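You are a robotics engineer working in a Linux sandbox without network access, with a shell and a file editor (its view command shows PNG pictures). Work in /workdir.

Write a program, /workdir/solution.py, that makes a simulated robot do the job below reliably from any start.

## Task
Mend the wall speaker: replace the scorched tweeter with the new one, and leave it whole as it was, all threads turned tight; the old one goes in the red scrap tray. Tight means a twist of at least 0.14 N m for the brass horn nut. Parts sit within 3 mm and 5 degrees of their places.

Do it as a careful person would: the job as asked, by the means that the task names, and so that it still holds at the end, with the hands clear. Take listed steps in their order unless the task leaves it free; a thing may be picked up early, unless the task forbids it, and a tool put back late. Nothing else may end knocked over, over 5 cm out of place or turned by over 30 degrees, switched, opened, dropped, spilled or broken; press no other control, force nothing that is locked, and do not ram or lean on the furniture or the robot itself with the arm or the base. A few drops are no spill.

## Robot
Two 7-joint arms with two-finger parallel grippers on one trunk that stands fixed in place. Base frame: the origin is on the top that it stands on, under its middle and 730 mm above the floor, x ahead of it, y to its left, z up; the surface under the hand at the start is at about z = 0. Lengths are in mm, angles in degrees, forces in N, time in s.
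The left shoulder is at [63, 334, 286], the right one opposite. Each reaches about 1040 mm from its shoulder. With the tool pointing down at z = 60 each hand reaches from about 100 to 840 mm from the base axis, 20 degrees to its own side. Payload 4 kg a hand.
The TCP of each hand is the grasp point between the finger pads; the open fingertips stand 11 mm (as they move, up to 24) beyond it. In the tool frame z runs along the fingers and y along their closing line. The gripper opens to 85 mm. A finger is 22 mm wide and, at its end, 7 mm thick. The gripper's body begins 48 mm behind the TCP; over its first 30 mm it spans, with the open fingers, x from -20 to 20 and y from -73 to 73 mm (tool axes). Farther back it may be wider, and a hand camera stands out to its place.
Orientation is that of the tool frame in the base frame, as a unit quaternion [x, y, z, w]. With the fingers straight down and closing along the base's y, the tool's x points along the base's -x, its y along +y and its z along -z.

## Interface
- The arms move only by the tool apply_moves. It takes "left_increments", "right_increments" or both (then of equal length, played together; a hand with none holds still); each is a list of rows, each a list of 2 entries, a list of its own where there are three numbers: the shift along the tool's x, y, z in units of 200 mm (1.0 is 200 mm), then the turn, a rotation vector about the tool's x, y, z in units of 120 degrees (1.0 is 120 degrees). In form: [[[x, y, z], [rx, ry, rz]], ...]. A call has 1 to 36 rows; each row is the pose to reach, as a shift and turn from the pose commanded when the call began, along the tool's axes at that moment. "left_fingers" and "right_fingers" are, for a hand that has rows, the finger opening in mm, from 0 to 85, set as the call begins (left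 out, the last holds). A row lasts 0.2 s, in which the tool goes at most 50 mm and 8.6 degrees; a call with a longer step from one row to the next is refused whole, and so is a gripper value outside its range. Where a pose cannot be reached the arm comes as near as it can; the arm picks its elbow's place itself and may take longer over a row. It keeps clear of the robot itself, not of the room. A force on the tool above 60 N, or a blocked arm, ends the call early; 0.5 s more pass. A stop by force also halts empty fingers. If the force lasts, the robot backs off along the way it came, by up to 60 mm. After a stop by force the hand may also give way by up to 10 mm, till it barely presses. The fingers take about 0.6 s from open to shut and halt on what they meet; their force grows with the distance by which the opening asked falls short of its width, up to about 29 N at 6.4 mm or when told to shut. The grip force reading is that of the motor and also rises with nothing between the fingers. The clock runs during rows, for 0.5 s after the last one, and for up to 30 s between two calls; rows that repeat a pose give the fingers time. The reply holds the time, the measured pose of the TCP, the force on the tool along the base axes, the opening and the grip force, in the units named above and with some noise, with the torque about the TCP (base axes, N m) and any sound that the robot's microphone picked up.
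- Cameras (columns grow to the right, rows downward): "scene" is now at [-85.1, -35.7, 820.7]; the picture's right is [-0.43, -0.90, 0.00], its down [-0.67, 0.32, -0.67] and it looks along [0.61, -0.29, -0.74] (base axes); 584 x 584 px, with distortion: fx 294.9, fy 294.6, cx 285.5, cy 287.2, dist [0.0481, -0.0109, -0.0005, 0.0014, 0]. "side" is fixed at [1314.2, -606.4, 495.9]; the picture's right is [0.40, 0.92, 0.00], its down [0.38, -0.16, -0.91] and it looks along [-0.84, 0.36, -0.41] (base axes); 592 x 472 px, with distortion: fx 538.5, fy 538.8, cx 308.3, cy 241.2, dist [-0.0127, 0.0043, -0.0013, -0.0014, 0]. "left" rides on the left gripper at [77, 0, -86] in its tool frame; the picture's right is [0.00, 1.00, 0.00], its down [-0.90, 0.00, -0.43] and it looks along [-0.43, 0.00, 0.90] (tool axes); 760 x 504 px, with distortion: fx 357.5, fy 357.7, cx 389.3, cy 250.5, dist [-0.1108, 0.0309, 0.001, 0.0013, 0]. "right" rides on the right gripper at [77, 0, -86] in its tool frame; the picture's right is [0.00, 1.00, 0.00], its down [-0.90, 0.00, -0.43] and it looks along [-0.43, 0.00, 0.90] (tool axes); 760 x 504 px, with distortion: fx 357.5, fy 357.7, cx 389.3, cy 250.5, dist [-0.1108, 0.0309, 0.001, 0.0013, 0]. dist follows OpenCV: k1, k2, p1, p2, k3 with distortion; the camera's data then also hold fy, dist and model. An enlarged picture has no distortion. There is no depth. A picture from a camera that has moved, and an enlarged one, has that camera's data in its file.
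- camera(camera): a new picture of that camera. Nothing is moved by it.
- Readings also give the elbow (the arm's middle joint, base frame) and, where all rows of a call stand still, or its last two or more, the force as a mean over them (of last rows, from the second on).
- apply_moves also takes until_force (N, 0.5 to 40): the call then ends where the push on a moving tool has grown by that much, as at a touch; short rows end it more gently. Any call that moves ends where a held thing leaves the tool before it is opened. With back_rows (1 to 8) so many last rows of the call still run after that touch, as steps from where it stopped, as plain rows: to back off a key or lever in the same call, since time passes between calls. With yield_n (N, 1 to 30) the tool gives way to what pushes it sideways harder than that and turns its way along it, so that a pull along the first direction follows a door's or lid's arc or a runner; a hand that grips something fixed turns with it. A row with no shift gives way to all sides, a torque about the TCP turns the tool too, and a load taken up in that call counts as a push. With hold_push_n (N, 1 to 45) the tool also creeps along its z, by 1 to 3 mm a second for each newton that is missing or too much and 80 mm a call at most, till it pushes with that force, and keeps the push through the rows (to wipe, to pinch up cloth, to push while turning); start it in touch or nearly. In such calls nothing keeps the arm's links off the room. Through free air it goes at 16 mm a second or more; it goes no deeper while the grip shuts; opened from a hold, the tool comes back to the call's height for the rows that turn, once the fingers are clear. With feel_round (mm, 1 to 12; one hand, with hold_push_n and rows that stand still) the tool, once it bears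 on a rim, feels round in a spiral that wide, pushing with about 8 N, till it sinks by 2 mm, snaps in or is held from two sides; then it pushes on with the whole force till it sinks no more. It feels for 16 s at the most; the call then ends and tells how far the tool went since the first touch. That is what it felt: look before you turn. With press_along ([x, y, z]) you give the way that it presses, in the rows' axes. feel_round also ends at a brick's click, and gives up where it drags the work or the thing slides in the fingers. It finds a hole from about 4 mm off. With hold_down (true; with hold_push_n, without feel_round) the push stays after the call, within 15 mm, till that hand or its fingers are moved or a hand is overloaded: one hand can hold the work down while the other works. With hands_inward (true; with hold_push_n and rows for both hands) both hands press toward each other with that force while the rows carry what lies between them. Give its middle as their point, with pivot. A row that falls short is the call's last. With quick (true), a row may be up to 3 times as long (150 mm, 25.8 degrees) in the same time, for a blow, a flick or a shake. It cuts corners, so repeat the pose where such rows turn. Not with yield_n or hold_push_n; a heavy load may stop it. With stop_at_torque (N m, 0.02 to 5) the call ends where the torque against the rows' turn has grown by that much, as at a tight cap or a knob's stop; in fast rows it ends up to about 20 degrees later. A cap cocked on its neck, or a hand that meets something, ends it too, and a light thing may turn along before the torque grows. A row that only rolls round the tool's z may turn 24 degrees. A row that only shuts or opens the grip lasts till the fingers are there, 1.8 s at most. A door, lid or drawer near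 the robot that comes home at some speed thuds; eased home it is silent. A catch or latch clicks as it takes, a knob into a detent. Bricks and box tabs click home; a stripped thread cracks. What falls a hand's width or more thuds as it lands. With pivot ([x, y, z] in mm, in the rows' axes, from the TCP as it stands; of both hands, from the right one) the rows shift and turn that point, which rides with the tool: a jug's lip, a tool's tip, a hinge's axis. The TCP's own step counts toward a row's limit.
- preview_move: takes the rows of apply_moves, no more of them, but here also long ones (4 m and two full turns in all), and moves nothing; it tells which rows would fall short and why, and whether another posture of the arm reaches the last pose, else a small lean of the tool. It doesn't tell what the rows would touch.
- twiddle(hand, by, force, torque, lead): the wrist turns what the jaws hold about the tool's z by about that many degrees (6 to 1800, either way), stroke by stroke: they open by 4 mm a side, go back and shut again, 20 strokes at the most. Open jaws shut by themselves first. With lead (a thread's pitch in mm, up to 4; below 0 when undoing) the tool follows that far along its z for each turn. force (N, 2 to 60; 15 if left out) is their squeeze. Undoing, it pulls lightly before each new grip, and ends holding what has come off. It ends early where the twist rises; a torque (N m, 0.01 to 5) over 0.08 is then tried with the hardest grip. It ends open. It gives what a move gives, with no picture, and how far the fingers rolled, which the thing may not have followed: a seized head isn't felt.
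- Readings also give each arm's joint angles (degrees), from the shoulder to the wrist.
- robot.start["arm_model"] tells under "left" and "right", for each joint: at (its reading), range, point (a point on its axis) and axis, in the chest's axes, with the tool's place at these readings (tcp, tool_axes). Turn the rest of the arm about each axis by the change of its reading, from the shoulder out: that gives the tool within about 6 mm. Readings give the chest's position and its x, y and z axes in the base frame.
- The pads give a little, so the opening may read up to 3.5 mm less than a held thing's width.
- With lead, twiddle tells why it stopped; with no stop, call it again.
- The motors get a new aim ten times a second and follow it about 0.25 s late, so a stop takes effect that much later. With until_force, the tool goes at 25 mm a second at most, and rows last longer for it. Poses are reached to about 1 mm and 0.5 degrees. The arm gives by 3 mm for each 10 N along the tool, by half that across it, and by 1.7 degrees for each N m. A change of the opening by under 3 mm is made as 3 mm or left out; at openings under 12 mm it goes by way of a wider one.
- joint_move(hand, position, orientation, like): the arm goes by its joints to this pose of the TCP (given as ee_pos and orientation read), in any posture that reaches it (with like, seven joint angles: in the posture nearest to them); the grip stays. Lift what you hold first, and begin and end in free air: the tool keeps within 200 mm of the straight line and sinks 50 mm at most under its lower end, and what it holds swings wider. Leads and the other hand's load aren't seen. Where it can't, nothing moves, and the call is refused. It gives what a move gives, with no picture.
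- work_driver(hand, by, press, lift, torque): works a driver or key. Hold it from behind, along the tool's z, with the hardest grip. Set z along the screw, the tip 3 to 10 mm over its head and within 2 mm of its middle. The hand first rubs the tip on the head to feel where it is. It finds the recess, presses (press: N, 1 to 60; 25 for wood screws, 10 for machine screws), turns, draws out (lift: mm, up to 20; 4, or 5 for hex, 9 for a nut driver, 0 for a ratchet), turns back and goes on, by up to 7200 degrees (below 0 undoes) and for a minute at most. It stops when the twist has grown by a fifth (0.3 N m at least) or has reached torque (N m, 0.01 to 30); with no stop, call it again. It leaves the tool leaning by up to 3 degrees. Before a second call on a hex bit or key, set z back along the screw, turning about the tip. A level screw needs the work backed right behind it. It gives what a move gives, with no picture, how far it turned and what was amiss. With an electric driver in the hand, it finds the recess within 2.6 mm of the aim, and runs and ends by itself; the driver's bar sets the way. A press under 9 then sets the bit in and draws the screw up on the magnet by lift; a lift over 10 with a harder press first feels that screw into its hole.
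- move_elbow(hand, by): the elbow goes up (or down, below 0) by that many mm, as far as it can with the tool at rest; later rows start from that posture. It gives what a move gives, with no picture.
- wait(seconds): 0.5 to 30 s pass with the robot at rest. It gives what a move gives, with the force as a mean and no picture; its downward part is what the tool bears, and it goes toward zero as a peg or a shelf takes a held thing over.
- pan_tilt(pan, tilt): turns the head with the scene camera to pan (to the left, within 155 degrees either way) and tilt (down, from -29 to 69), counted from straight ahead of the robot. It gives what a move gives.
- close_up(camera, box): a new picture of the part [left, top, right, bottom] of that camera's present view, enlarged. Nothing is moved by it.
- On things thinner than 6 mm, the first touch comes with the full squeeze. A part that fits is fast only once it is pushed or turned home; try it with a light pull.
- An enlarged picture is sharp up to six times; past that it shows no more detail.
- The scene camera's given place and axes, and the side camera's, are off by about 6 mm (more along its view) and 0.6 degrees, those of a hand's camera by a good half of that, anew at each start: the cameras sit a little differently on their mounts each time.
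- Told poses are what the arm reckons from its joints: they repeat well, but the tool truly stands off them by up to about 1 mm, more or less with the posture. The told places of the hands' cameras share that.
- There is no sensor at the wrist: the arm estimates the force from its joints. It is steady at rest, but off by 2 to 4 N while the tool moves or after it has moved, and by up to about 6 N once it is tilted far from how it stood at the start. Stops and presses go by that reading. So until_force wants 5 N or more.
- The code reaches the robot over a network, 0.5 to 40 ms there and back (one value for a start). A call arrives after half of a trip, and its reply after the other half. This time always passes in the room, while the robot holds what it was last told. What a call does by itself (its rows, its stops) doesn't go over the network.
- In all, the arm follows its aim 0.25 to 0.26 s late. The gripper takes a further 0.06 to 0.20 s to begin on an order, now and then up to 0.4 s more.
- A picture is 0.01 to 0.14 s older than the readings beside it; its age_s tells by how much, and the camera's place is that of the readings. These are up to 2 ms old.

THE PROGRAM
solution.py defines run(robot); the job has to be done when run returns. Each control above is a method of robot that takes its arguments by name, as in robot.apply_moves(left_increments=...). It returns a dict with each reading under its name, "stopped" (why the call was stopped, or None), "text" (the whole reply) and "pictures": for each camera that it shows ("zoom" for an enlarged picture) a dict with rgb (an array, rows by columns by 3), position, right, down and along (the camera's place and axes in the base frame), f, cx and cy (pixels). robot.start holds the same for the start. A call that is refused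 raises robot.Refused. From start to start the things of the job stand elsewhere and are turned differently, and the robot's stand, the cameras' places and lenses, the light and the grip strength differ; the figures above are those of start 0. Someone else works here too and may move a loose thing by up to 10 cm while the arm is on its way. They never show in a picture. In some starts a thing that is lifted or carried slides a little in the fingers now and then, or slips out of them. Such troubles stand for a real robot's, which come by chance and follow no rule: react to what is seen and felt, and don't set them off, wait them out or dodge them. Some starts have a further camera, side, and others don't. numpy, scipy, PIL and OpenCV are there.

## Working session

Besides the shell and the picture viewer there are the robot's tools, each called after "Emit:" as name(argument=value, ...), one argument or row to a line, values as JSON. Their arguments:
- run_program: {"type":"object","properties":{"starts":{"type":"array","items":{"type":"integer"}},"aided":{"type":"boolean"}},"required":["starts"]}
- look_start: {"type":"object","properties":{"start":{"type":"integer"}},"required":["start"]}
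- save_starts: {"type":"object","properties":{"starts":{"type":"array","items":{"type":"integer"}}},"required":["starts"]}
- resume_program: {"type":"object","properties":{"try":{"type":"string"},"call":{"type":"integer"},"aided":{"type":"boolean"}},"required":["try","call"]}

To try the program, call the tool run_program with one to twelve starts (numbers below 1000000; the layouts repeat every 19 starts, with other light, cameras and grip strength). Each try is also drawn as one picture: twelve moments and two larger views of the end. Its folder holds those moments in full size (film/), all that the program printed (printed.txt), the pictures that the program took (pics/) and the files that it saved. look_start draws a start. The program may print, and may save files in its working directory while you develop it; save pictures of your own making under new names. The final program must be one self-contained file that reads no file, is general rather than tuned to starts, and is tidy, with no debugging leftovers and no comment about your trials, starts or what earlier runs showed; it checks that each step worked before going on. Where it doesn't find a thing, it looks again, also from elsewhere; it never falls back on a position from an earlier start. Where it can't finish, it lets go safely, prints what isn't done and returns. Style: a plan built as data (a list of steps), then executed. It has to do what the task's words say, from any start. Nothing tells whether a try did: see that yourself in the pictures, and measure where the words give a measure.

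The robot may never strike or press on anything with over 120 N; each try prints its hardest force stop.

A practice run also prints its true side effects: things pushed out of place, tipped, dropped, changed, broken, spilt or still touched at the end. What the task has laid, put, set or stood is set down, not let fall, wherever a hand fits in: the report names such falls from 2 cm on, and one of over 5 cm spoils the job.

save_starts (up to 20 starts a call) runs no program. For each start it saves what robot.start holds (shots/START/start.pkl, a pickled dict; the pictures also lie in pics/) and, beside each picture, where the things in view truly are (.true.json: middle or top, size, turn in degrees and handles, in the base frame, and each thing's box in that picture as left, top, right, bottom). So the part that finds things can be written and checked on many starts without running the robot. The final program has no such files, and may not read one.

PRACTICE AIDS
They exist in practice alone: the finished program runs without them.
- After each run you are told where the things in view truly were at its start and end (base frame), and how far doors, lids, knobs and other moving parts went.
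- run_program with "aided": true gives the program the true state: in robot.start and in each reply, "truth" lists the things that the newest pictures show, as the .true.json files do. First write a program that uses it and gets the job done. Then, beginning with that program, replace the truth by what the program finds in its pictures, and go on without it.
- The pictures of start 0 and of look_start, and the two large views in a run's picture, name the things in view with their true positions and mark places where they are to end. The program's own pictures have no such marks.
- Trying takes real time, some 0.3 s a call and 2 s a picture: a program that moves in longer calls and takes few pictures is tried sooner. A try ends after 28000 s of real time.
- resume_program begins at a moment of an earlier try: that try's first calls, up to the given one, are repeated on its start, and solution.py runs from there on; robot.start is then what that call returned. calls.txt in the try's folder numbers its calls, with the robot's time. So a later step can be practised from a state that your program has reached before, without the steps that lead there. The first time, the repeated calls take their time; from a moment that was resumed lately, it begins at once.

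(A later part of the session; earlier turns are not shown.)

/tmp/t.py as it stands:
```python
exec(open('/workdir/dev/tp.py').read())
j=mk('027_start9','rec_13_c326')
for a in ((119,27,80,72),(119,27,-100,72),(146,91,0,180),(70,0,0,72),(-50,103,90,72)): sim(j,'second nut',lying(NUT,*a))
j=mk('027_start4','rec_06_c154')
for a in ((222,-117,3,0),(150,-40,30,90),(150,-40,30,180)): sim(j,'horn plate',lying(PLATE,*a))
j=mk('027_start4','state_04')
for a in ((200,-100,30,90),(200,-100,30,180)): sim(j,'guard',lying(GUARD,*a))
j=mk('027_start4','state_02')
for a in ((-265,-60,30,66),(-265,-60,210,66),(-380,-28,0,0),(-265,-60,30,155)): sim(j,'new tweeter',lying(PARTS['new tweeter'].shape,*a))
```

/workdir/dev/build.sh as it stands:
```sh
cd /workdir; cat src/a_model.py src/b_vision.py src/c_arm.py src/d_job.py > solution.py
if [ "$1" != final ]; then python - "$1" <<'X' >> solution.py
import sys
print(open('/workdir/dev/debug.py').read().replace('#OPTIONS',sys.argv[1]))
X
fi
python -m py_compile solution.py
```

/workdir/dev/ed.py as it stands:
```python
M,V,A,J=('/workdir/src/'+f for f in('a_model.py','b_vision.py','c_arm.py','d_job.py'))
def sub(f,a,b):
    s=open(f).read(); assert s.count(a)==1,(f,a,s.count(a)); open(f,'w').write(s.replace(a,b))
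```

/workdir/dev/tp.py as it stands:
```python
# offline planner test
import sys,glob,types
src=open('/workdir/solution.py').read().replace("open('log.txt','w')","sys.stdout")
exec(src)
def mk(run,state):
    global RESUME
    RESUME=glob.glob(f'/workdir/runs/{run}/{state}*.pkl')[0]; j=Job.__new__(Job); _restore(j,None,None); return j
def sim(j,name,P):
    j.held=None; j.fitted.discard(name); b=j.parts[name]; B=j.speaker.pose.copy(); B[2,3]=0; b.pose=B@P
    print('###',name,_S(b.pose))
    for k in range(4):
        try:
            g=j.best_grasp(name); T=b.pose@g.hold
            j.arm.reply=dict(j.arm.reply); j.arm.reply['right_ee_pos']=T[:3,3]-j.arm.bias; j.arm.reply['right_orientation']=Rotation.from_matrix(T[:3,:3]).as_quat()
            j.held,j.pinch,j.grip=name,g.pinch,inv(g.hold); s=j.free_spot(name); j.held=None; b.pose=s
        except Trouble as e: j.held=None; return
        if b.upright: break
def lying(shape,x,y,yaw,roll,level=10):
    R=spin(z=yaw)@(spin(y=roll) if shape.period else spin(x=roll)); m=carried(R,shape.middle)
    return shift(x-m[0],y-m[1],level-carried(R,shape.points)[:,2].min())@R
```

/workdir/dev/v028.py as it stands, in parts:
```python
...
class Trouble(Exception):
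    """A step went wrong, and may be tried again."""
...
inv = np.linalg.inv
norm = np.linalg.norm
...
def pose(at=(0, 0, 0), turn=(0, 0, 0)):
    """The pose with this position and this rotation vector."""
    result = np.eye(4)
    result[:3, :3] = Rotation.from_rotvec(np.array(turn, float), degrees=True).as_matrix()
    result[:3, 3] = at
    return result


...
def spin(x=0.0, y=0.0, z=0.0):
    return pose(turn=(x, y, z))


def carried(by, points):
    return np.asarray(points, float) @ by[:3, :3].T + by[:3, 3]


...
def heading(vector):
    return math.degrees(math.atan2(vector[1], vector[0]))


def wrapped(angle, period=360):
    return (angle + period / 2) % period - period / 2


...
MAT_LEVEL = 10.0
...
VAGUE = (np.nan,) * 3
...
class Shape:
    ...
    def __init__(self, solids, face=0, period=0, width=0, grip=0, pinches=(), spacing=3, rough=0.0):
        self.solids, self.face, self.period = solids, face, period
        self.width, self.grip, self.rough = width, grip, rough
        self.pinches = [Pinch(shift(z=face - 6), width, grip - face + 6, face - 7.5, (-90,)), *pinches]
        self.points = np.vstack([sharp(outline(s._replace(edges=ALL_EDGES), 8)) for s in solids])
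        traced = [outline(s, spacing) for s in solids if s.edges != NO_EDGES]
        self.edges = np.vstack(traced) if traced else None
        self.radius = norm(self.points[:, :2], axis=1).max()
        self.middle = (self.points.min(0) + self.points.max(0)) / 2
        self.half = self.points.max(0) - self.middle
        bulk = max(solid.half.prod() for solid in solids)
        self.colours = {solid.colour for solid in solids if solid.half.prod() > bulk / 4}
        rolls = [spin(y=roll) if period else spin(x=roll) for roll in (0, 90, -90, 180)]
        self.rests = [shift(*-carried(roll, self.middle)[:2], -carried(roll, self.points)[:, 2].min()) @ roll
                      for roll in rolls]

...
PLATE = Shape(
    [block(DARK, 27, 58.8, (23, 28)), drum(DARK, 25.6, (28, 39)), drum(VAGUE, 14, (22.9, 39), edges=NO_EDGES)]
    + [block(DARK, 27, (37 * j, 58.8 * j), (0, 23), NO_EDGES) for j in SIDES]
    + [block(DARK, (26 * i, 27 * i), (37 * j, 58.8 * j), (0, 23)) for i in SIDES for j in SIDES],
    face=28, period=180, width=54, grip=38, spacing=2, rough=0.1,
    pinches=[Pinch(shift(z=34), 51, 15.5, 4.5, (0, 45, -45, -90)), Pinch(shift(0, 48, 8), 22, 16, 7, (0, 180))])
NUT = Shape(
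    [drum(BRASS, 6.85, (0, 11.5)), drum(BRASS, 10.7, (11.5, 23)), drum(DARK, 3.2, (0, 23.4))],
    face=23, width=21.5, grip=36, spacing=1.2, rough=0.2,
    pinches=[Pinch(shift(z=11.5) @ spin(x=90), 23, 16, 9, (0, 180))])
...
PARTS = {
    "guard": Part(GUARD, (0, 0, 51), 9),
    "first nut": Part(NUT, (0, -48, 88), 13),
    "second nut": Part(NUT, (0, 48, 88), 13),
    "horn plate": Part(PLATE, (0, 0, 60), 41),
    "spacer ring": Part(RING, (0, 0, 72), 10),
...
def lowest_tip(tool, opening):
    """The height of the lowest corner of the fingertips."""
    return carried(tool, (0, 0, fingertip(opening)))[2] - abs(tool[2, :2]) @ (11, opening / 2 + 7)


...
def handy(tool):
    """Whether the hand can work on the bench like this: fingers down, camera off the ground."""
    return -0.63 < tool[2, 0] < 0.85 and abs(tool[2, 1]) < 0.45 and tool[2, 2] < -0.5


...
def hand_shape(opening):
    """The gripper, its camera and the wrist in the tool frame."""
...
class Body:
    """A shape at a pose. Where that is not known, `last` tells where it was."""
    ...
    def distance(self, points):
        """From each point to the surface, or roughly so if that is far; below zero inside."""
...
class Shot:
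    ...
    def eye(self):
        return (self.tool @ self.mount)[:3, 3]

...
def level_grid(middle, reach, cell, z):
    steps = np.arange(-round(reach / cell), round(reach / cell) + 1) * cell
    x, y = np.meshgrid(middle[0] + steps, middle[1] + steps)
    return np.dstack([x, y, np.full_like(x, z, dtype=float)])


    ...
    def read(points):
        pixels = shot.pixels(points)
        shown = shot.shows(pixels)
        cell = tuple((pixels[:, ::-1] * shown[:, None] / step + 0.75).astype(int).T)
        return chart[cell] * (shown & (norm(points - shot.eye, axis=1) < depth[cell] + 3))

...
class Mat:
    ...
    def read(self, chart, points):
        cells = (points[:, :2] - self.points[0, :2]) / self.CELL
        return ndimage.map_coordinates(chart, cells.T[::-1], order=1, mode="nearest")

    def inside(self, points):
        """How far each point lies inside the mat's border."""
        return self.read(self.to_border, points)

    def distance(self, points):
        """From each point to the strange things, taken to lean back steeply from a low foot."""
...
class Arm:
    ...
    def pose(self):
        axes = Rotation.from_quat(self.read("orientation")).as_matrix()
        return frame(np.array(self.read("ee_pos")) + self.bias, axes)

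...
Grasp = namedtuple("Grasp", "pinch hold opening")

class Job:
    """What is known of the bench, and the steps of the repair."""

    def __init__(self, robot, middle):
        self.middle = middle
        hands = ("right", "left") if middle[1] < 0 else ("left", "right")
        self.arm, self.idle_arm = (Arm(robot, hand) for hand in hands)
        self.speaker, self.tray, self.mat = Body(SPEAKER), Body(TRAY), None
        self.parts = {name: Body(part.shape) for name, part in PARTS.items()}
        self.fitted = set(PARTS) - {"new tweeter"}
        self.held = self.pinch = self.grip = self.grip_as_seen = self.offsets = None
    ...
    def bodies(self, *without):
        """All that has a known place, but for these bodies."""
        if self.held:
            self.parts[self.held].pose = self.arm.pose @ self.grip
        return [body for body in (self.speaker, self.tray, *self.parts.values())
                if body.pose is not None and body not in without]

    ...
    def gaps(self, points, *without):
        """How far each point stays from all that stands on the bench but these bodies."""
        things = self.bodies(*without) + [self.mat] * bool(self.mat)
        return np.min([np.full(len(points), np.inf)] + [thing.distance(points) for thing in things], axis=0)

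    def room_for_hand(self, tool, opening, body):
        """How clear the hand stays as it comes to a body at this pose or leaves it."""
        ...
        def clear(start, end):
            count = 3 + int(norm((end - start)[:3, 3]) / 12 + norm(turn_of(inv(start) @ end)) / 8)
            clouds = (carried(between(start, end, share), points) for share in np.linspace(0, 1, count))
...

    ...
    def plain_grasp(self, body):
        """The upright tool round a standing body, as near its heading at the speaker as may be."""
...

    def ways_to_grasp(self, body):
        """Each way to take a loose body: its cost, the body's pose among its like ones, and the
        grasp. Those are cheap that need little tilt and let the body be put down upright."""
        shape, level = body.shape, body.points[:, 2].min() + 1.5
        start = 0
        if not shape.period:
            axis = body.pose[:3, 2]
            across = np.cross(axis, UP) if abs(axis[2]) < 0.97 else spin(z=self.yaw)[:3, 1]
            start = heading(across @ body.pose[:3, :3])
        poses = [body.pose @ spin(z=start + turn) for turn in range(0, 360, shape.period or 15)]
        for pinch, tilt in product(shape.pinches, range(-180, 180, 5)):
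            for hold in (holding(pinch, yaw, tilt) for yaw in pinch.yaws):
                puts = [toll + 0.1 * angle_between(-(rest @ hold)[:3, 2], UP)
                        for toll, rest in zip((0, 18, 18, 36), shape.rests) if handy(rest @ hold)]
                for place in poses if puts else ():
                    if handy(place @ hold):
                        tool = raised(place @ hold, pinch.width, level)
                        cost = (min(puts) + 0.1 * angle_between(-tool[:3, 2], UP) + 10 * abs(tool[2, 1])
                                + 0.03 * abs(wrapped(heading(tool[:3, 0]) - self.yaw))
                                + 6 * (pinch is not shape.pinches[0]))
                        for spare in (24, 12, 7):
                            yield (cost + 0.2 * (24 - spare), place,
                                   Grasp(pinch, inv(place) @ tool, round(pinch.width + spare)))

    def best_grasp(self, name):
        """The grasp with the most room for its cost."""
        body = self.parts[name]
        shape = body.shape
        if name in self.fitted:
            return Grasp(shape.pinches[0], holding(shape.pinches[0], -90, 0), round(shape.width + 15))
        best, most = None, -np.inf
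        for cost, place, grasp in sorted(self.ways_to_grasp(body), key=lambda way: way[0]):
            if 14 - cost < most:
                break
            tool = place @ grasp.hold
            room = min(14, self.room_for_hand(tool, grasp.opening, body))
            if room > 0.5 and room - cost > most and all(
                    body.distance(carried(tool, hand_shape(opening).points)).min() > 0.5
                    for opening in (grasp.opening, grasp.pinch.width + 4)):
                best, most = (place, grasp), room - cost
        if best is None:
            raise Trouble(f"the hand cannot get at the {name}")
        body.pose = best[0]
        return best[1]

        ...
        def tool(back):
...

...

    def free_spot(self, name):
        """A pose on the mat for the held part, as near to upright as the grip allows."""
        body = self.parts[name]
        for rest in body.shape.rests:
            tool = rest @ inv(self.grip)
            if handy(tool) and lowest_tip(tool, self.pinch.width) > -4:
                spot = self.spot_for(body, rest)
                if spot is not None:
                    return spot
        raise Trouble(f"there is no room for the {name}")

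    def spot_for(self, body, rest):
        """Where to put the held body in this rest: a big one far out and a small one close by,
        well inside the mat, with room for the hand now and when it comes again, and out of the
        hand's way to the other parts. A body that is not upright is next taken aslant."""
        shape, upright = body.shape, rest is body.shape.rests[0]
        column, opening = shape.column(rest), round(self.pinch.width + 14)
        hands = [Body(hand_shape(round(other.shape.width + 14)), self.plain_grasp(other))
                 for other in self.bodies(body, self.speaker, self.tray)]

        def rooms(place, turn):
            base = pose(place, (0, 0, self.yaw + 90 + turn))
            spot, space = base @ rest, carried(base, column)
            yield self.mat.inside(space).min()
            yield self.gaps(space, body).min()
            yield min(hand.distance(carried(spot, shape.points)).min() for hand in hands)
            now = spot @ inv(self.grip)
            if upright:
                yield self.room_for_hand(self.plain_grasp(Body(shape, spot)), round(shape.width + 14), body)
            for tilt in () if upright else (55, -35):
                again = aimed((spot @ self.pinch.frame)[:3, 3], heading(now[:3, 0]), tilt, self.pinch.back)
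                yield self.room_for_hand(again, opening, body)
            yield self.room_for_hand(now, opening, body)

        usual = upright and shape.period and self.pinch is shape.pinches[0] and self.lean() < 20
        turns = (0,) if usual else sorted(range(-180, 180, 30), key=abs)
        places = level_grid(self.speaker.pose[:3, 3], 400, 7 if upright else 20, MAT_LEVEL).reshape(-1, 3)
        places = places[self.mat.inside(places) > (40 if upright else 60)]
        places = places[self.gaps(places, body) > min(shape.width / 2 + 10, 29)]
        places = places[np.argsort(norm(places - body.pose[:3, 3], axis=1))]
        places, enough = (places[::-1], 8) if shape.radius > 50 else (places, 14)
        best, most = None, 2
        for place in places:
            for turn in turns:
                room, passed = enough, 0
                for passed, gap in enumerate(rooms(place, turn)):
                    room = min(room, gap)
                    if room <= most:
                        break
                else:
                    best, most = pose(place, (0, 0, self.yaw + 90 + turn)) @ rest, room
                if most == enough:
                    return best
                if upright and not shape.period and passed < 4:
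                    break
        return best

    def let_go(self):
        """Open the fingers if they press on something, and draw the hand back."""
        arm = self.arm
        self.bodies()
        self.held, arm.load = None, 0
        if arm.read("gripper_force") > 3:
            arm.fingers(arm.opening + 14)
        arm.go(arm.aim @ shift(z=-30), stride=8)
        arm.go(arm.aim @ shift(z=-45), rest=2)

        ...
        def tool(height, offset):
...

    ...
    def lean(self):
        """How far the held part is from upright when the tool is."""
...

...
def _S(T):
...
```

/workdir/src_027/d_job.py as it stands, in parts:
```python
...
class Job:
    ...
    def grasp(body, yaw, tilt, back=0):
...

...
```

```bash
cd /workdir && cat > /tmp/e.py <<'X'
exec(open('dev/ed.py').read())
sub(M,"if solid.half.prod() > bulk / 4}","if solid.half.prod() > bulk / 4} - {VAGUE}")
sub(J,'''    def ways_to_grasp(self, body):
        """Each way to take a loose body: its cost, the body's pose among its like ones, and the
        grasp. Those are cheap that need little tilt and let the body be put down upright."""
''','''    def ways_to_grasp(self, body, liked):
        """The ways to take a loose body, cheapest first: the cost, the body's pose among its like
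        ones, and the grasp. Cheap ones let the body be put down upright, or at least on its side,
        with the tool little tilted and near the heading `liked`."""
''')
sub(J,"else spin(z=self.yaw)[:3, 1]\n            start","else spin(z=liked)[:3, 1]\n            start")
sub(J,"        for pinch, tilt in product(shape.pinches, range(-180, 180, 5)):","        ways = []\n        for pinch, tilt in product(shape.pinches, range(-180, 180, 5)):")
sub(J,"zip((0, 18, 18, 36), shape.rests)","zip((0, 25, 25, 50), shape.rests)")
sub(J,'''wrapped(heading(tool[:3, 0]) - self.yaw))
''','''wrapped(heading(tool[:3, 0]) - liked))
''')
sub(J,'''                        for spare in (24, 12, 7):
                            yield (cost + 0.2 * (24 - spare), place,
                                   Grasp(pinch, inv(place) @ tool, round(pinch.width + spare)))
''','''                        ways += [(cost + 0.2 * (24 - spare), place,
                                  Grasp(pinch, inv(place) @ tool, round(pinch.width + spare)))
                                 for spare in (24, 12, 7)]
        return sorted(ways, key=lambda way: way[0])
''')
sub(J,"in sorted(self.ways_to_grasp(body), key=lambda way: way[0]):","in self.ways_to_grasp(body, self.yaw):")
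sub(J,'''            if room > 0.5 and room - cost > most and all(
                    body.distance(carried(tool, hand_shape(opening).points)).min() > 0.5
                    for opening in (grasp.opening, grasp.pinch.width + 4)):
''','''            if room > 0.5 and room - cost > most and fits_round(body.shape, grasp):
''')
sub(J,'''

class Job:''','''

def fits_round(shape, grasp):
    """Whether the hand stays clear of the shape till its pads meet it."""
    hands = (hand_shape(opening).points for opening in (grasp.opening, grasp.pinch.width + 4))
    return all(Body(shape, np.eye(4)).distance(carried(grasp.hold, hand)).min() > 0.5 for hand in hands)


class Job:''')
s=open(J).read()
a=s.index("    def spot_for("); b=s.index("    def let_go(")
s=s[:a]+'''    def spot_for(self, body, rest):
        """Where to put the held body in this rest: a big one far out and a small one close by,
        well inside the mat, with room for the hand now and when it comes again, and out of the
        hand's way to the other parts."""
        shape, upright = body.shape, rest is body.shape.rests[0]
        column, now = shape.column(rest), rest @ inv(self.grip)
        hands = [Body(hand_shape(round(other.shape.width + 14)), self.plain_grasp(other))
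                 for other in self.bodies(body, self.speaker, self.tray)]
        if not upright:
            again, pinch = next((place @ grasp.hold, grasp.pinch) for _, place, grasp in self.ways_to_grasp(
                Body(shape, rest), heading(now[:3, 0])) if fits_round(shape, grasp))

        def rooms(base):
            space = carried(base, column)
            yield self.mat.inside(space).min()
            yield self.gaps(space, body).min()
            yield min(hand.distance(carried(base @ rest, shape.points)).min() for hand in hands)
            if upright:
                yield self.room_for_hand(self.plain_grasp(Body(shape, base)), round(shape.width + 14), body)
            else:
                yield self.room_for_hand(base @ again, round(pinch.width + 24), body)
            yield self.room_for_hand(base @ now, round(self.pinch.width + 14), body)

        usual = upright and shape.period and self.pinch is shape.pinches[0] and self.lean() < 20
        turns = (0,) if usual else sorted(range(-180, 180, 30), key=abs)
        places = level_grid(self.speaker.pose[:3, 3], 400, 7 if upright else 20, MAT_LEVEL).reshape(-1, 3)
        places = places[self.mat.inside(places) > (40 if upright else 60)]
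        places = places[self.gaps(places, body) > min(shape.width / 2 + 10, 29)]
        places = places[np.argsort(norm(places - body.pose[:3, 3], axis=1))]
        places, enough = (places[::-1], 8) if shape.radius > 50 else (places, 14)
        best, most = None, 2
        for place in places:
            for turn in turns:
                base, room, passed = pose(place, (0, 0, self.yaw + 90 + turn)), enough, 0
                for passed, gap in enumerate(rooms(base)):
                    room = min(room, gap)
                    if room <= most:
                        break
                else:
                    best, most = base @ rest, room
                if most == enough:
                    return best
                if upright and not shape.period and passed < 4:
                    break
        return best

'''+s[b:]
open(J,'w').write(s)
X
python /tmp/e.py && sh dev/build.sh "" && time python /tmp/t.py 2>&1 | grep -v '^>'
```

```text
### second nut [108.0 28.9 16.4 y80.0 t0.0 72.0]
      pinch 0 [129.9 25.1 37.1 y-10.0 t-22.0 0.0] 46 cpu 0.1
      [138.8 -98.7 10.0 y-0.0 t0.0 0.0] tool [138.8 -85.9 37.5 y-90.0 t50.0 0.0] cpu 11.2
### second nut [130.0 25.1 16.4 y-100.0 t0.0 72.0]
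      pinch 0 [119.0 27.0 37.0 y-10.0 t-18.0 0.0] 46 cpu 0.2
      [204.0 -122.9 20.4 y30.0 t0.0 -90.0] tool [195.5 -108.2 36.6 y-60.0 t0.0 0.0] cpu 2.7
      pinch 0 [188.9 -96.7 33.8 y-60.0 t55.0 0.0] 46 cpu 0.0
      [198.2 -118.4 10.0 y-150.0 t0.0 0.0] tool [191.5 -106.9 40.2 y120.0 t-35.0 0.0] cpu 0.1
### second nut [146.0 91.0 33.4 y0.0 t0.0 0.0]
      pinch 0 [154.0 86.4 36.8 y-30.0 t-35.0 -0.0] 46 cpu 0.1
      [178.2 -88.5 20.4 y30.0 t0.0 90.0] tool [176.5 -85.6 29.7 y-60.0 t55.0 -0.0] cpu 3.5
      pinch 0 [191.3 -111.3 36.8 y-60.0 t-35.0 -0.0] 46 cpu 0.1
      [188.3 -108.5 10.0 y30.0 t0.0 0.0] tool [180.1 -94.4 36.3 y-60.0 t55.0 0.0] cpu 1.7
### second nut [70.0 11.1 16.4 y0.0 t0.0 72.0]
      pinch 1 [73.5 5.4 40.6 y176.9 t9.5 -18.0] 47 cpu 2.1
!  free_spot Trouble('there is no room for the second nut')
### second nut [-61.1 103.0 16.4 y90.0 t0.0 72.0]
      pinch 1 [-55.7 105.4 40.0 y-91.5 t4.8 -18.0] 47 cpu 1.5
!  free_spot Trouble('there is no room for the second nut')
### horn plate [222.0 -117.0 10.0 y3.0 t0.0 0.0]
      pinch 1 [222.0 -117.0 59.5 y-177.0 t0.0 0.0] 75 cpu 0.2
      [123.8 -34.4 10.0 y-90.0 t0.0 0.0] tool [123.8 -34.4 59.5 y-90.0 t-0.0 0.0] cpu 9.4
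### horn plate [133.1 -49.8 37.0 y30.0 t-90.0 0.0]
      pinch 1 [168.2 -29.5 49.3 y-150.0 t-0.0 -0.0] 75 cpu 0.0
      [208.0 -129.6 37.0 y-60.0 t90.0 0.0] tool [187.8 -94.5 49.3 y-60.0 t0.0 0.0] cpu 1.4
      pinch 1 [182.2 -84.8 44.1 y-60.0 t55.0 0.0] 75 cpu 0.0
      [128.8 -39.3 10.0 y90.0 t0.0 0.0] tool [128.8 -32.2 61.6 y90.0 t-35.0 0.0] cpu 9.3
### horn plate [150.0 -40.0 49.0 y-150.0 t-0.0 0.0]
      pinch 0 [150.0 -40.0 38.8 y-60.0 t0.0 -0.0] 61 cpu 0.2
      [198.3 -112.7 49.0 y-30.0 t-0.0 0.0] tool [198.3 -112.7 38.8 y-120.0 t0.0 -0.0] cpu 1.1
      pinch 2 [182.2 -158.8 54.1 y-30.0 t-35.0 -0.0] 46 cpu 0.1
      [198.3 -112.7 49.0 y-30.0 t-0.0 0.0] tool [182.2 -158.8 54.1 y-30.0 t-35.0 -0.0] cpu 4.0
      pinch 2 [182.2 -158.8 54.1 y-30.0 t-35.0 -0.0] 46 cpu 0.1
      [198.3 -112.7 49.0 y-30.0 t-0.0 0.0] tool [182.2 -158.8 54.1 y-30.0 t-35.0 -0.0] cpu 4.0
      pinch 2 [182.2 -158.8 54.1 y-30.0 t-35.0 -0.0] 46 cpu 0.1
      [198.3 -112.7 49.0 y-30.0 t-0.0 0.0] tool [182.2 -158.8 54.1 y-30.0 t-35.0 -0.0] cpu 4.0
### guard [167.8 -118.6 36.5 y30.0 t-90.0 0.0]
      pinch 1 [232.8 -161.9 50.3 y30.0 t-35.0 0.0] 33 cpu 0.0
      [307.1 -98.3 10.0 y-0.0 t0.0 0.0] tool [320.9 -28.3 44.7 y180.0 t55.0 0.0] cpu 9.9
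### guard [200.0 -100.0 84.3 y-150.0 t-0.0 0.0]
      pinch 1 [247.0 -153.7 69.0 y-150.0 t55.0 -0.0] 33 cpu 0.0
      [254.7 -93.2 36.5 y-90.0 t90.0 0.0] tool [324.7 -77.8 50.3 y-90.0 t-35.0 -0.0] cpu 1.4
      pinch 1 [184.7 -58.5 50.3 y90.0 t-35.0 0.0] 33 cpu 0.0
      [108.8 39.8 10.0 y180.0 t0.0 0.0] tool [122.6 -30.2 44.7 y180.0 t55.0 0.0] cpu 8.4
### new tweeter [-273.7 -45.0 27.7 y30.0 t0.0 66.0]
!  best_grasp Trouble('the hand cannot get at the new tweeter')
### new tweeter [-256.3 -75.0 27.7 y-150.0 t0.0 66.0]
!  best_grasp Trouble('the hand cannot get at the new tweeter')
### new tweeter [-380.0 -28.0 10.0 y-0.0 t0.0 0.0]
      pinch 0 [-373.2 -24.1 41.3 y-150.0 t40.0 0.0] 76 cpu 0.1
      [54.7 -143.4 10.0 y-120.0 t0.0 0.0] tool [61.5 -147.3 41.3 y150.0 t40.0 0.0] cpu 1.9
### new tweeter [-269.0 -53.0 46.9 y30.0 t0.0 25.0]
      pinch 0 [-260.0 -58.9 41.9 y-23.0 t-16.0 17.4] 76 cpu 0.2
      [188.7 -96.3 35.8 y30.0 t0.0 90.0] tool [192.0 -104.3 43.9 y-60.0 t55.0 -0.0] cpu 2.2
      pinch 0 [203.2 -121.4 45.7 y-60.0 t-35.0 0.0] 76 cpu 0.0
      [188.3 -98.6 10.0 y-90.0 t0.0 0.0] tool [198.2 -98.6 39.0 y180.0 t55.0 0.0] cpu 0.0
real	1m28.332s
user	1m27.813s
sys	0m0.134s
```

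```bash
cd /workdir && cat > /tmp/t2.py <<'X'
exec(open('/workdir/dev/tp.py').read())
import collections
_rfh=Job.room_for_hand; L=[]
def rfh(self,tool,opening,body):
    r=_rfh(self,tool,opening,body); L.append((round(np.degrees(np.arcsin(tool[2,0]))),opening,r,_S(tool))); return r
Job.room_for_hand=rfh
def show():
    d=collections.defaultdict(list)
    for t,o,r,s in L: d[t,o].append((r,s))
    for k,v in d.items():
        if len(v)>20: print(k,len(v),'inf',sum(np.isinf(x[0]) for x in v),'>2:',sum(x[0]>2 for x in v),max(v))
    L.clear()
j=mk('027_start9','rec_13_c326')
print({n:_S(b.pose) for n,b in j.parts.items() if b.pose is not None})
sim(j,'second nut',lying(NUT,70,0,0,72)); show()
j=mk('027_start4','rec_06_c154')
print({n:_S(b.pose) for n,b in j.parts.items() if b.pose is not None})
sim(j,'horn plate',lying(PLATE,198,-112,-30,180)); show()
j=mk('027_start4','state_02')
sim(j,'new tweeter',lying(PARTS['new tweeter'].shape,-265,-60,30,66)); print(sorted(L,key=lambda x:-x[2])[:5]); show()
X
time python /tmp/t2.py 2>&1 | grep -v '^>'
```

```text
{'guard': '[307.2 -99.1 10.0 y0.0 t0.0 0.0]', 'first nut': '[0.0 -48.0 98.0 y-0.0 t0.0 0.0]', 'second nut': '[118.2 23.4 22.4 y45.1 t0.0 -0.0]', 'horn plate': '[0.0 -0.0 70.0 y-0.0 t0.0 0.0]', 'spacer ring': '[0.0 -0.0 82.0 y-0.0 t0.0 0.0]', 'old tweeter': '[241.8 45.6 14.0 y0.0 t0.0 0.0]', 'new tweeter': '[0.0 -0.0 54.0 y-0.0 t0.0 0.0]'}
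### second nut [70.0 11.1 16.4 y0.0 t0.0 72.0]
      pinch 1 [73.5 5.4 40.6 y176.9 t9.5 -18.0] 47 cpu 2.1
!  free_spot Trouble('there is no room for the second nut')
(0, 47) 24 inf 12 >2: 0 (np.float64(-5.698054557998944), '[71.3 5.8 39.1 y180.0 t-0.0 -18.0]')
(-14, 47) 24 inf 12 >2: 0 (np.float64(-11.577234229915803), '[66.5 5.7 41.1 y-175.3 t-14.2 -18.0]')
(-5, 47) 28 inf 14 >2: 0 (np.float64(-5.367660603049927), '[70.1 5.9 40.0 y-178.5 t-4.8 -18.0]')
(5, 47) 24 inf 12 >2: 0 (np.float64(-1.0248680225606677), '[72.4 5.7 40.0 y178.5 t4.8 -18.0]')
(-10, 47) 24 inf 12 >2: 0 (np.float64(-8.465688569308668), '[67.7 5.7 40.6 y-176.9 t-9.5 -18.0]')
(14, 47) 24 inf 12 >2: 1 (np.float64(3.174213076905289), '[76.0 5.5 41.1 y175.3 t14.2 -18.0]')
(10, 47) 28 inf 14 >2: 2 (np.float64(3.648035257561446), '[75.0 5.7 40.6 y176.9 t9.5 -18.0]')
(-19, 47) 28 inf 0 >2: 3 (np.float64(5.20185811853446), '[79.4 5.2 41.4 y-6.4 t-19.0 18.0]')
(-28, 47) 24 inf 12 >2: 0 (np.float64(-19.163779135006052), '[62.0 5.3 41.4 y-169.9 t-28.4 -18.0]')
(-24, 47) 24 inf 12 >2: 0 (np.float64(-17.00632947979163), '[63.2 4.7 41.5 y-171.8 t-23.7 -18.0]')
(19, 47) 24 inf 12 >2: 1 (np.float64(2.726737481598093), '[76.9 5.3 41.4 y173.6 t19.0 -18.0]')
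(28, 47) 24 inf 24 >2: 0 (-inf, '[80.3 4.9 41.4 y169.9 t28.4 -18.0]')
(24, 47) 28 inf 28 >2: 0 (-inf, '[79.4 5.1 41.5 y171.8 t23.7 -18.0]')
(-33, 47) 28 inf 14 >2: 0 (np.float64(-21.611587144150924), '[60.5 4.7 41.2 y-167.8 t-33.1 -18.0]')
(0, 35) 24 inf 12 >2: 0 (np.float64(-5.698054557999058), '[71.3 5.8 39.1 y180.0 t-0.0 -18.0]')
(-38, 47) 24 inf 12 >2: 0 (np.float64(-23.668875789750075), '[56.7 4.2 40.7 y-165.5 t-37.7 -18.0]')
(-14, 35) 24 inf 12 >2: 0 (np.float64(-11.25646339843263), '[66.5 5.7 41.1 y-175.3 t-14.2 -18.0]')
(-5, 35) 28 inf 14 >2: 0 (np.float64(-5.06211930265205), '[70.1 5.9 40.0 y-178.5 t-4.8 -18.0]')
(33, 47) 24 inf 24 >2: 0 (-inf, '[80.9 4.6 41.2 y167.8 t33.1 -18.0]')
(5, 35) 24 inf 12 >2: 0 (np.float64(-1.0248680225606677), '[72.4 5.7 40.0 y178.5 t4.8 -18.0]')
(-10, 35) 24 inf 12 >2: 0 (np.float64(-8.250475387010965), '[67.7 5.7 40.6 y-176.9 t-9.5 -18.0]')
(14, 35) 24 inf 12 >2: 1 (np.float64(2.715969031929376), '[76.0 5.5 41.1 y175.3 t14.2 -18.0]')
(10, 35) 28 inf 14 >2: 1 (np.float64(3.340587854278965), '[75.0 5.7 40.6 y176.9 t9.5 -18.0]')
(0, 30) 24 inf 12 >2: 0 (np.float64(-5.432572486670196), '[71.3 5.8 39.1 y180.0 t-0.0 -18.0]')
(38, 47) 28 inf 28 >2: 0 (-inf, '[83.3 4.2 40.7 y165.5 t37.7 -18.0]')
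(42, 47) 24 inf 24 >2: 0 (-inf, '[83.8 3.9 40.1 y162.8 t42.3 -18.0]')
(-19, 35) 28 inf 0 >2: 3 (np.float64(4.596304945742531), '[79.4 5.2 41.4 y-6.4 t-19.0 18.0]')
(-28, 35) 24 inf 12 >2: 0 (np.float64(-18.33046526409135), '[62.0 5.3 41.4 y-169.9 t-28.4 -18.0]')
(-14, 30) 24 inf 12 >2: 0 (np.float64(-11.150517747790218), '[66.5 5.7 41.1 y-175.3 t-14.2 -18.0]')
(-24, 35) 24 inf 12 >2: 0 (np.float64(-16.220496637835076), '[63.2 4.7 41.5 y-171.8 t-23.7 -18.0]')
(-5, 30) 28 inf 14 >2: 0 (np.float64(-5.59324226173382), '[68.6 5.1 40.0 y-178.5 t-4.8 -18.0]')
(19, 35) 24 inf 12 >2: 1 (np.float64(2.121184308806164), '[76.9 5.3 41.4 y173.6 t19.0 -18.0]')
(5, 30) 24 inf 12 >2: 0 (np.float64(-1.0248680225606677), '[72.4 5.7 40.0 y178.5 t4.8 -18.0]')
(-10, 30) 24 inf 12 >2: 0 (np.float64(-8.17939379732934), '[67.7 5.7 40.6 y-176.9 t-9.5 -18.0]')
(14, 30) 24 inf 12 >2: 1 (np.float64(2.5646181024402495), '[76.0 5.5 41.1 y175.3 t14.2 -18.0]')
(10, 30) 28 inf 14 >2: 1 (np.float64(3.239042726162438), '[75.0 5.7 40.6 y176.9 t9.5 -18.0]')
(28, 35) 24 inf 24 >2: 0 (-inf, '[80.3 4.9 41.4 y169.9 t28.4 -18.0]')
(24, 35) 28 inf 28 >2: 0 (-inf, '[79.4 5.1 41.5 y171.8 t23.7 -18.0]')
(47, 47) 24 inf 24 >2: 0 (-inf, '[84.2 3.5 39.3 y159.8 t46.8 -18.0]')
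(-19, 30) 28 inf 0 >2: 2 (np.float64(4.396300086842757), '[79.4 5.2 41.4 y-6.4 t-19.0 18.0]')
(-33, 35) 28 inf 14 >2: 0 (np.float64(-21.320072009403596), '[60.8 4.2 41.2 y-167.8 t-33.1 -18.0]')
(-28, 30) 24 inf 12 >2: 0 (np.float64(-17.895073317771732), '[62.0 5.3 41.4 y-169.9 t-28.4 -18.0]')
(-24, 30) 24 inf 12 >2: 0 (np.float64(-15.800786941933552), '[63.2 4.7 41.5 y-171.8 t-23.7 -18.0]')
(19, 30) 24 inf 12 >2: 0 (np.float64(1.92117944990639), '[76.9 5.3 41.4 y173.6 t19.0 -18.0]')
(-38, 35) 24 inf 12 >2: 0 (np.float64(-23.37996232476017), '[58.5 4.2 40.7 y-165.5 t-37.7 -18.0]')
(51, 47) 28 inf 28 >2: 0 (-inf, '[86.2 3.0 38.4 y156.2 t51.2 -18.0]')
(33, 35) 24 inf 24 >2: 0 (-inf, '[80.9 4.6 41.2 y167.8 t33.1 -18.0]')
(28, 30) 24 inf 24 >2: 0 (-inf, '[80.3 4.9 41.4 y169.9 t28.4 -18.0]')
(24, 30) 28 inf 28 >2: 0 (-inf, '[79.4 5.1 41.5 y171.8 t23.7 -18.0]')
(-33, 30) 28 inf 14 >2: 0 (np.float64(-21.320072009403596), '[60.8 4.2 41.2 y-167.8 t-33.1 -18.0]')
(38, 35) 28 inf 28 >2: 0 (-inf, '[83.3 4.2 40.7 y165.5 t37.7 -18.0]')
(42, 35) 24 inf 24 >2: 0 (-inf, '[83.8 3.9 40.1 y162.8 t42.3 -18.0]')
(-38, 30) 24 inf 12 >2: 0 (np.float64(-23.30565159834879), '[59.7 4.0 40.7 y-165.5 t-37.7 -18.0]')
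(33, 30) 24 inf 24 >2: 0 (-inf, '[80.9 4.6 41.2 y167.8 t33.1 -18.0]')
(38, 30) 28 inf 28 >2: 0 (-inf, '[83.3 4.2 40.7 y165.5 t37.7 -18.0]')
(42, 30) 24 inf 24 >2: 0 (-inf, '[83.8 3.9 40.1 y162.8 t42.3 -18.0]')
(47, 35) 24 inf 24 >2: 0 (-inf, '[84.2 3.5 39.3 y159.8 t46.8 -18.0]')
(51, 35) 28 inf 28 >2: 0 (-inf, '[86.2 3.0 38.4 y156.2 t51.2 -18.0]')
(47, 30) 24 inf 24 >2: 0 (-inf, '[84.2 3.5 39.3 y159.8 t46.8 -18.0]')
(51, 30) 28 inf 28 >2: 0 (-inf, '[86.2 3.0 38.4 y156.2 t51.2 -18.0]')
(55, 46) 2596 inf 1808 >2: 28 (np.float64(24.571421753631334), '[101.1 -122.3 33.8 y150.0 t55.0 0.0]')
(-20, 37) 28 inf 18 >2: 0 (np.float64(-3.2781363179745995), '[86.2 -92.3 40.6 y-90.0 t-20.0 0.0]')
{'guard': '[307.0 -98.2 10.0 y-0.0 t0.0 0.0]', 'first nut': '[0.3 -116.6 10.0 y0.1 t0.0 0.0]', 'second nut': '[119.1 29.8 10.0 y0.1 t0.0 0.0]', 'horn plate': '[-0.0 0.4 119.2 y-0.0 t0.1 -0.0]', 'spacer ring': '[0.0 0.0 82.0 y-0.0 t0.0 0.0]', 'old tweeter': '[0.0 0.0 54.0 y-0.0 t0.0 0.0]', 'new tweeter': '[74.2 -143.7 10.0 y-90.0 t0.0 0.0]'}
### horn plate [198.0 -112.0 49.0 y150.0 t-0.0 0.0]
      pinch 2 [181.9 -158.2 54.1 y-30.0 t-35.0 -0.0] 46 cpu 0.1
      [198.3 -112.7 49.0 y-30.0 t-0.0 0.0] tool [182.2 -158.8 54.1 y-30.0 t-35.0 -0.0] cpu 3.7
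      pinch 2 [182.2 -158.8 54.1 y-30.0 t-35.0 -0.0] 46 cpu 0.1
      [198.3 -112.7 49.0 y-30.0 t-0.0 0.0] tool [182.2 -158.8 54.1 y-30.0 t-35.0 -0.0] cpu 3.7
      pinch 2 [182.2 -158.8 54.1 y-30.0 t-35.0 -0.0] 46 cpu 0.1
      [198.3 -112.7 49.0 y-30.0 t-0.0 0.0] tool [182.2 -158.8 54.1 y-30.0 t-35.0 -0.0] cpu 3.7
      pinch 2 [182.2 -158.8 54.1 y-30.0 t-35.0 -0.0] 46 cpu 0.1
      [198.3 -112.7 49.0 y-30.0 t-0.0 0.0] tool [182.2 -158.8 54.1 y-30.0 t-35.0 -0.0] cpu 3.7
(-35, 75) 4364 inf 3552 >2: 152 (np.float64(25.26625079754323), '[297.4 172.6 47.1 y-60.0 t-35.0 0.0]')
(55, 46) 3908 inf 2644 >2: 148 (np.float64(25.612504869369037), '[-297.7 -161.9 50.2 y180.0 t55.0 -0.0]')
(55, 36) 152 inf 92 >2: 0 (np.float64(-2.4651497311145505), '[222.9 -64.7 46.2 y180.0 t55.0 0.0]')
(-35, 36) 136 inf 104 >2: 8 (np.float64(16.41560286396211), '[182.2 -158.8 54.1 y-30.0 t-35.0 -0.0]')
### new tweeter [-273.7 -45.0 27.7 y30.0 t0.0 66.0]
!  best_grasp Trouble('the hand cannot get at the new tweeter')
[(-26, 76, -inf, '[-261.0 -67.0 47.6 y-60.0 t-26.0 -0.0]'), (-36, 76, -inf, '[-260.1 -68.6 46.5 y-60.0 t-36.0 -0.0]'), (-31, 76, -inf, '[-260.5 -67.8 47.1 y-60.0 t-31.0 -0.0]'), (-21, 76, -inf, '[-261.5 -66.1 48.0 y-60.0 t-21.0 -0.0]'), (-16, 76, -inf, '[-262.0 -65.3 48.3 y-60.0 t-16.0 -0.0]')]
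real	0m20.543s
user	0m20.660s
sys	0m0.060s
```

```bash
cd /workdir && cat > /tmp/e.py <<'X'
exec(open('dev/ed.py').read())
sub(M,"abs(tool[2, 1]) < 0.45","abs(tool[2, 1]) < 0.55")
s=open(J).read()
a=s.index("    def free_spot("); b=s.index("        usual = upright")
s=s[:a]+'''    def free_spot(self, name):
        """A pose on the mat for the held part, as near to upright as the grip allows; if it will
        not stand yet, one from which it is well turned further."""
        body = self.parts[name]
        for rest in body.shape.rests:
            tool = rest @ inv(self.grip)
            if not handy(tool) or lowest_tip(tool, self.pinch.width) < -4:
                continue
            sequels = [next((place @ grasp.hold, grasp.opening)
                            for _, place, grasp in self.ways_to_grasp(Body(body.shape, rest), yaw)
                            if fits_round(body.shape, grasp))
                       for yaw in heading(tool[:3, 0]) + np.array([45, 225])]
            for wanted in (sequels, []):
                spot = self.spot_for(body, rest, wanted)
                if spot is not None:
                    return spot
        raise Trouble(f"there is no room for the {name}")

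    def spot_for(self, body, rest, sequels):
        """Where to put the held body in this rest: a big one far out and a small one close by,
        well inside the mat, with room for the hand now and when it comes again, and out of the
        hand's way to the other parts."""
        shape, upright = body.shape, rest is body.shape.rests[0]
        column, now = shape.column(rest), rest @ inv(self.grip)
        hands = [Body(hand_shape(round(other.shape.width + 14)), self.plain_grasp(other))
                 for other in self.bodies(body, self.speaker, self.tray)]

        def rooms(base):
            space = carried(base, column)
            yield self.mat.inside(space).min()
            yield self.gaps(space, body).min()
            yield min(hand.distance(carried(base @ rest, shape.points)).min() for hand in hands)
            if upright and sequels:
                yield self.room_for_hand(self.plain_grasp(Body(shape, base)), round(shape.width + 14), body)
            yield self.room_for_hand(base @ now, round(self.pinch.width + 14), body)
            if sequels and not upright:
                yield max(self.room_for_hand(base @ tool, opening, body) for tool, opening in sequels)

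'''+s[b:]
open(J,'w').write(s)
X
python /tmp/e.py && sh dev/build.sh "" && time python /tmp/t.py 2>&1 | grep -v '^>'
```

```text
### second nut [108.0 28.9 16.4 y80.0 t0.0 72.0]
      pinch 0 [129.9 25.1 37.1 y-10.0 t-22.0 0.0] 46 cpu 0.1
      [138.8 -98.7 10.0 y-0.0 t0.0 0.0] tool [138.8 -85.9 37.5 y-90.0 t50.0 0.0] cpu 10.9
### second nut [130.0 25.1 16.4 y-100.0 t0.0 72.0]
      pinch 0 [119.0 27.0 37.0 y-10.0 t-18.0 0.0] 46 cpu 0.2
      [141.5 -68.0 20.4 y-0.0 t0.0 -90.0] tool [141.5 -51.0 36.6 y-90.0 t0.0 0.0] cpu 1.2
      pinch 0 [141.5 -41.7 36.8 y90.0 t-35.0 -0.0] 46 cpu 0.0
      [183.3 -113.5 10.0 y30.0 t0.0 0.0] tool [175.2 -99.3 36.3 y-60.0 t55.0 0.0] cpu 9.3
### second nut [146.0 91.0 33.4 y0.0 t0.0 0.0]
      pinch 0 [154.0 86.4 36.8 y-30.0 t-35.0 -0.0] 46 cpu 0.1
      [178.2 -88.5 20.4 y30.0 t0.0 90.0] tool [176.5 -85.6 29.7 y-60.0 t55.0 -0.0] cpu 2.7
      pinch 0 [191.3 -111.3 36.8 y-60.0 t-35.0 -0.0] 46 cpu 0.1
      [188.3 -108.5 10.0 y30.0 t0.0 0.0] tool [180.1 -94.4 36.3 y-60.0 t55.0 0.0] cpu 1.6
### second nut [70.0 11.1 16.4 y0.0 t0.0 72.0]
      pinch 1 [73.5 5.4 40.6 y176.9 t9.5 -18.0] 47 cpu 2.1
      [135.7 -46.2 20.4 y-150.0 t0.0 -90.0] tool [135.5 -61.2 40.6 y-150.0 t-20.0 0.0] cpu 1.2
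      pinch 0 [148.8 -68.9 36.8 y-60.0 t-35.0 -0.0] 46 cpu 0.0
      [99.2 -118.6 10.0 y-120.0 t0.0 0.0] tool [113.4 -126.8 36.3 y150.0 t55.0 0.0] cpu 11.4
### second nut [-61.1 103.0 16.4 y90.0 t0.0 72.0]
      pinch 1 [-55.7 105.4 40.0 y-91.5 t4.8 -18.0] 47 cpu 1.6
      [149.8 -60.3 20.4 y-150.0 t0.0 -90.0] tool [148.9 -75.3 39.6 y-150.0 t-25.0 0.0] cpu 2.5
      pinch 0 [163.0 -83.0 36.8 y-60.0 t-35.0 -0.0] 46 cpu 0.0
      [188.3 -108.5 10.0 y30.0 t0.0 0.0] tool [180.1 -94.4 36.3 y-60.0 t55.0 0.0] cpu 9.6
### horn plate [222.0 -117.0 10.0 y3.0 t0.0 0.0]
      pinch 1 [222.0 -117.0 59.5 y-177.0 t0.0 0.0] 75 cpu 0.2
      [123.8 -34.4 10.0 y-90.0 t0.0 0.0] tool [123.8 -34.4 59.5 y-90.0 t-0.0 0.0] cpu 9.2
### horn plate [133.1 -49.8 37.0 y30.0 t-90.0 0.0]
      pinch 1 [168.2 -29.5 49.3 y-150.0 t-0.0 -0.0] 75 cpu 0.0
      [260.2 -98.4 37.0 y-0.0 t90.0 0.0] tool [219.7 -98.4 49.3 y-0.0 t0.0 0.0] cpu 0.9
      pinch 1 [210.6 -98.4 47.1 y180.0 t-35.0 0.0] 75 cpu 0.1
      [128.8 -59.1 10.0 y150.0 t0.0 0.0] tool [137.6 -64.1 59.6 y150.0 t55.0 0.0] cpu 9.9
### horn plate [150.0 -40.0 49.0 y-150.0 t-0.0 0.0]
      pinch 0 [150.0 -40.0 38.8 y-60.0 t0.0 -0.0] 61 cpu 0.2
      [198.3 -112.7 49.0 y-30.0 t-0.0 0.0] tool [198.3 -112.7 38.8 y-120.0 t0.0 -0.0] cpu 1.1
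      pinch 2 [182.2 -158.8 54.1 y-30.0 t-35.0 -0.0] 46 cpu 0.1
      [-322.5 -19.3 37.0 y30.0 t90.0 0.0] tool [-342.0 24.8 46.2 y-150.0 t55.0 0.0] cpu 2.2
      pinch 2 [-298.5 -60.9 50.9 y-150.0 t30.0 0.0] 46 cpu 0.0
      [207.9 -101.3 37.0 y120.0 t-90.0 0.0] tool [166.4 -125.3 50.9 y120.0 t30.0 0.0] cpu 0.4
      pinch 1 [183.1 -58.3 47.1 y120.0 t-35.0 0.0] 75 cpu 0.1
      [128.8 -59.1 10.0 y150.0 t0.0 0.0] tool [137.6 -64.1 59.6 y150.0 t55.0 0.0] cpu 10.1
### guard [167.8 -118.6 36.5 y30.0 t-90.0 0.0]
      pinch 1 [232.8 -161.9 50.3 y30.0 t-35.0 0.0] 33 cpu 0.0
      [307.1 -98.3 10.0 y-0.0 t0.0 0.0] tool [320.9 -28.3 44.7 y180.0 t55.0 0.0] cpu 10.2
### guard [200.0 -100.0 84.3 y-150.0 t-0.0 0.0]
      pinch 1 [247.0 -153.7 69.0 y-150.0 t55.0 -0.0] 33 cpu 0.0
      [254.7 -93.2 36.5 y-90.0 t90.0 0.0] tool [324.7 -77.8 50.3 y-90.0 t-35.0 -0.0] cpu 1.5
      pinch 1 [184.7 -58.5 50.3 y90.0 t-35.0 0.0] 33 cpu 0.0
      [108.8 39.8 10.0 y180.0 t0.0 0.0] tool [122.6 -30.2 44.7 y180.0 t55.0 0.0] cpu 8.9
### new tweeter [-273.7 -45.0 27.7 y30.0 t0.0 66.0]
!  best_grasp Trouble('the hand cannot get at the new tweeter')
### new tweeter [-256.3 -75.0 27.7 y-150.0 t0.0 66.0]
      pinch 0 [-264.3 -52.0 47.2 y139.1 t-11.4 -27.2] 64 cpu 0.1
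      [54.7 -143.4 10.0 y-120.0 t0.0 0.0] tool [62.8 -148.1 39.8 y150.0 t50.0 0.0] cpu 1.6
### new tweeter [-380.0 -28.0 10.0 y-0.0 t0.0 0.0]
      pinch 0 [-373.2 -24.1 41.3 y-150.0 t40.0 0.0] 76 cpu 0.1
      [54.7 -143.4 10.0 y-120.0 t0.0 0.0] tool [61.5 -147.3 41.3 y150.0 t40.0 0.0] cpu 2.0
### new tweeter [-269.0 -53.0 46.9 y30.0 t0.0 25.0]
      pinch 0 [-260.0 -58.9 41.9 y-23.0 t-16.0 17.4] 76 cpu 0.2
      [188.7 -96.3 35.8 y30.0 t0.0 90.0] tool [192.0 -104.3 43.9 y-60.0 t55.0 -0.0] cpu 2.2
      pinch 0 [203.2 -121.4 45.7 y-60.0 t-35.0 0.0] 76 cpu 0.0
      [188.3 -98.6 10.0 y-90.0 t0.0 0.0] tool [198.2 -98.6 39.0 y180.0 t55.0 0.0] cpu 0.1
real	1m57.416s
user	1m57.082s
sys	0m0.065s
```

```bash
cd /workdir && cat runs/028_start1/calls.txt | sed -n 148,153p; sh dev/build.sh "RESUME='/workdir/runs/028_start1/rec_06_c150.pkl'; STEPS=1"
```

```text
148 643.8 s apply_moves
149 643.8 s camera
150 647.1 s apply_moves
151 648.6 s wait
152 649.8 s apply_moves
153 651.1 s apply_moves
```

Emit:
resume_program(
  try="028_start1",
  call=150,
)

```text
start 1: the program ran to its end; ended at 707 s after 35 calls; force stops 0; side effects: none; picture: runs/029_start1/film.png
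truly, at the start (base frame, mm): new tweeter middle [898.0, -623.0, 29.0], turned -169.0 degrees; tweeter spacer ring middle [615.0, -406.0, 88.0], turned 135.0 degrees; horn plate middle [615.0, -406.0, 90.0], turned 135.0 degrees; brass horn nut middle [649.0, -372.0, 110.0], turned 135.0 degrees; brass horn nut middle [581.0, -440.0, 110.0], turned 135.0 degrees; tweeter guard middle [615.0, -406.0, 98.0], turned 135.0 degrees; scorched tweeter middle [615.0, -406.0, 73.0], turned 135.0 degrees; horn scrap top [408.0, -271.0, 14.0], turned 135.0 degrees; speaker leaflet middle [466.0, -595.0, 173.0], turned 135.0 degrees; repair work board middle [581.0, -479.0, 20.0], turned 135.0 degrees; red scrap tray middle [408.0, -271.0, 25.0], turned 135.0 degrees; wall speaker middle [663.0, -454.0, 61.0], turned 135.0 degrees
truly, at the end (base frame, mm): new tweeter middle [677.0, -267.0, 29.0], turned 131.0 degrees; tweeter spacer ring middle [614.0, -406.0, 88.0], turned 135.0 degrees; horn plate middle [551.0, -189.0, 30.0], turned 135.0 degrees; brass horn nut middle [713.0, -336.0, 22.0], turned 92.0 degrees; brass horn nut middle [490.0, -357.0, 22.0], turned 35.0 degrees; tweeter guard middle [468.0, -120.0, 47.0], turned 135.0 degrees; scorched tweeter middle [614.0, -406.0, 73.0], turned 135.0 degrees; horn scrap top [408.0, -271.0, 14.0], turned 135.0 degrees; red scrap tray middle [408.0, -271.0, 25.0], turned 135.0 degrees; wall speaker middle [662.0, -454.0, 61.0], turned 135.0 degrees; repair work board middle [581.0, -479.0, 20.0], turned 135.0 degrees; speaker leaflet middle [466.0, -595.0, 173.0], turned 135.0 degrees; clip microphone box middle [444.0, 484.0, 16.0], turned 49.0 degrees
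The speaker is mended.
real s 46
```

```bash
cd /workdir && sh dev/build.sh "RESUME='/workdir/runs/027_start9/rec_13_c326.pkl'; STEPS=1"; sed -n 324,328p runs/027_start9/calls.txt
```

```text
324 1080.2 s apply_moves
325 1082.5 s apply_moves
326 1084.4 s apply_moves
327 1086.4 s apply_moves
328 1086.4 s camera
```

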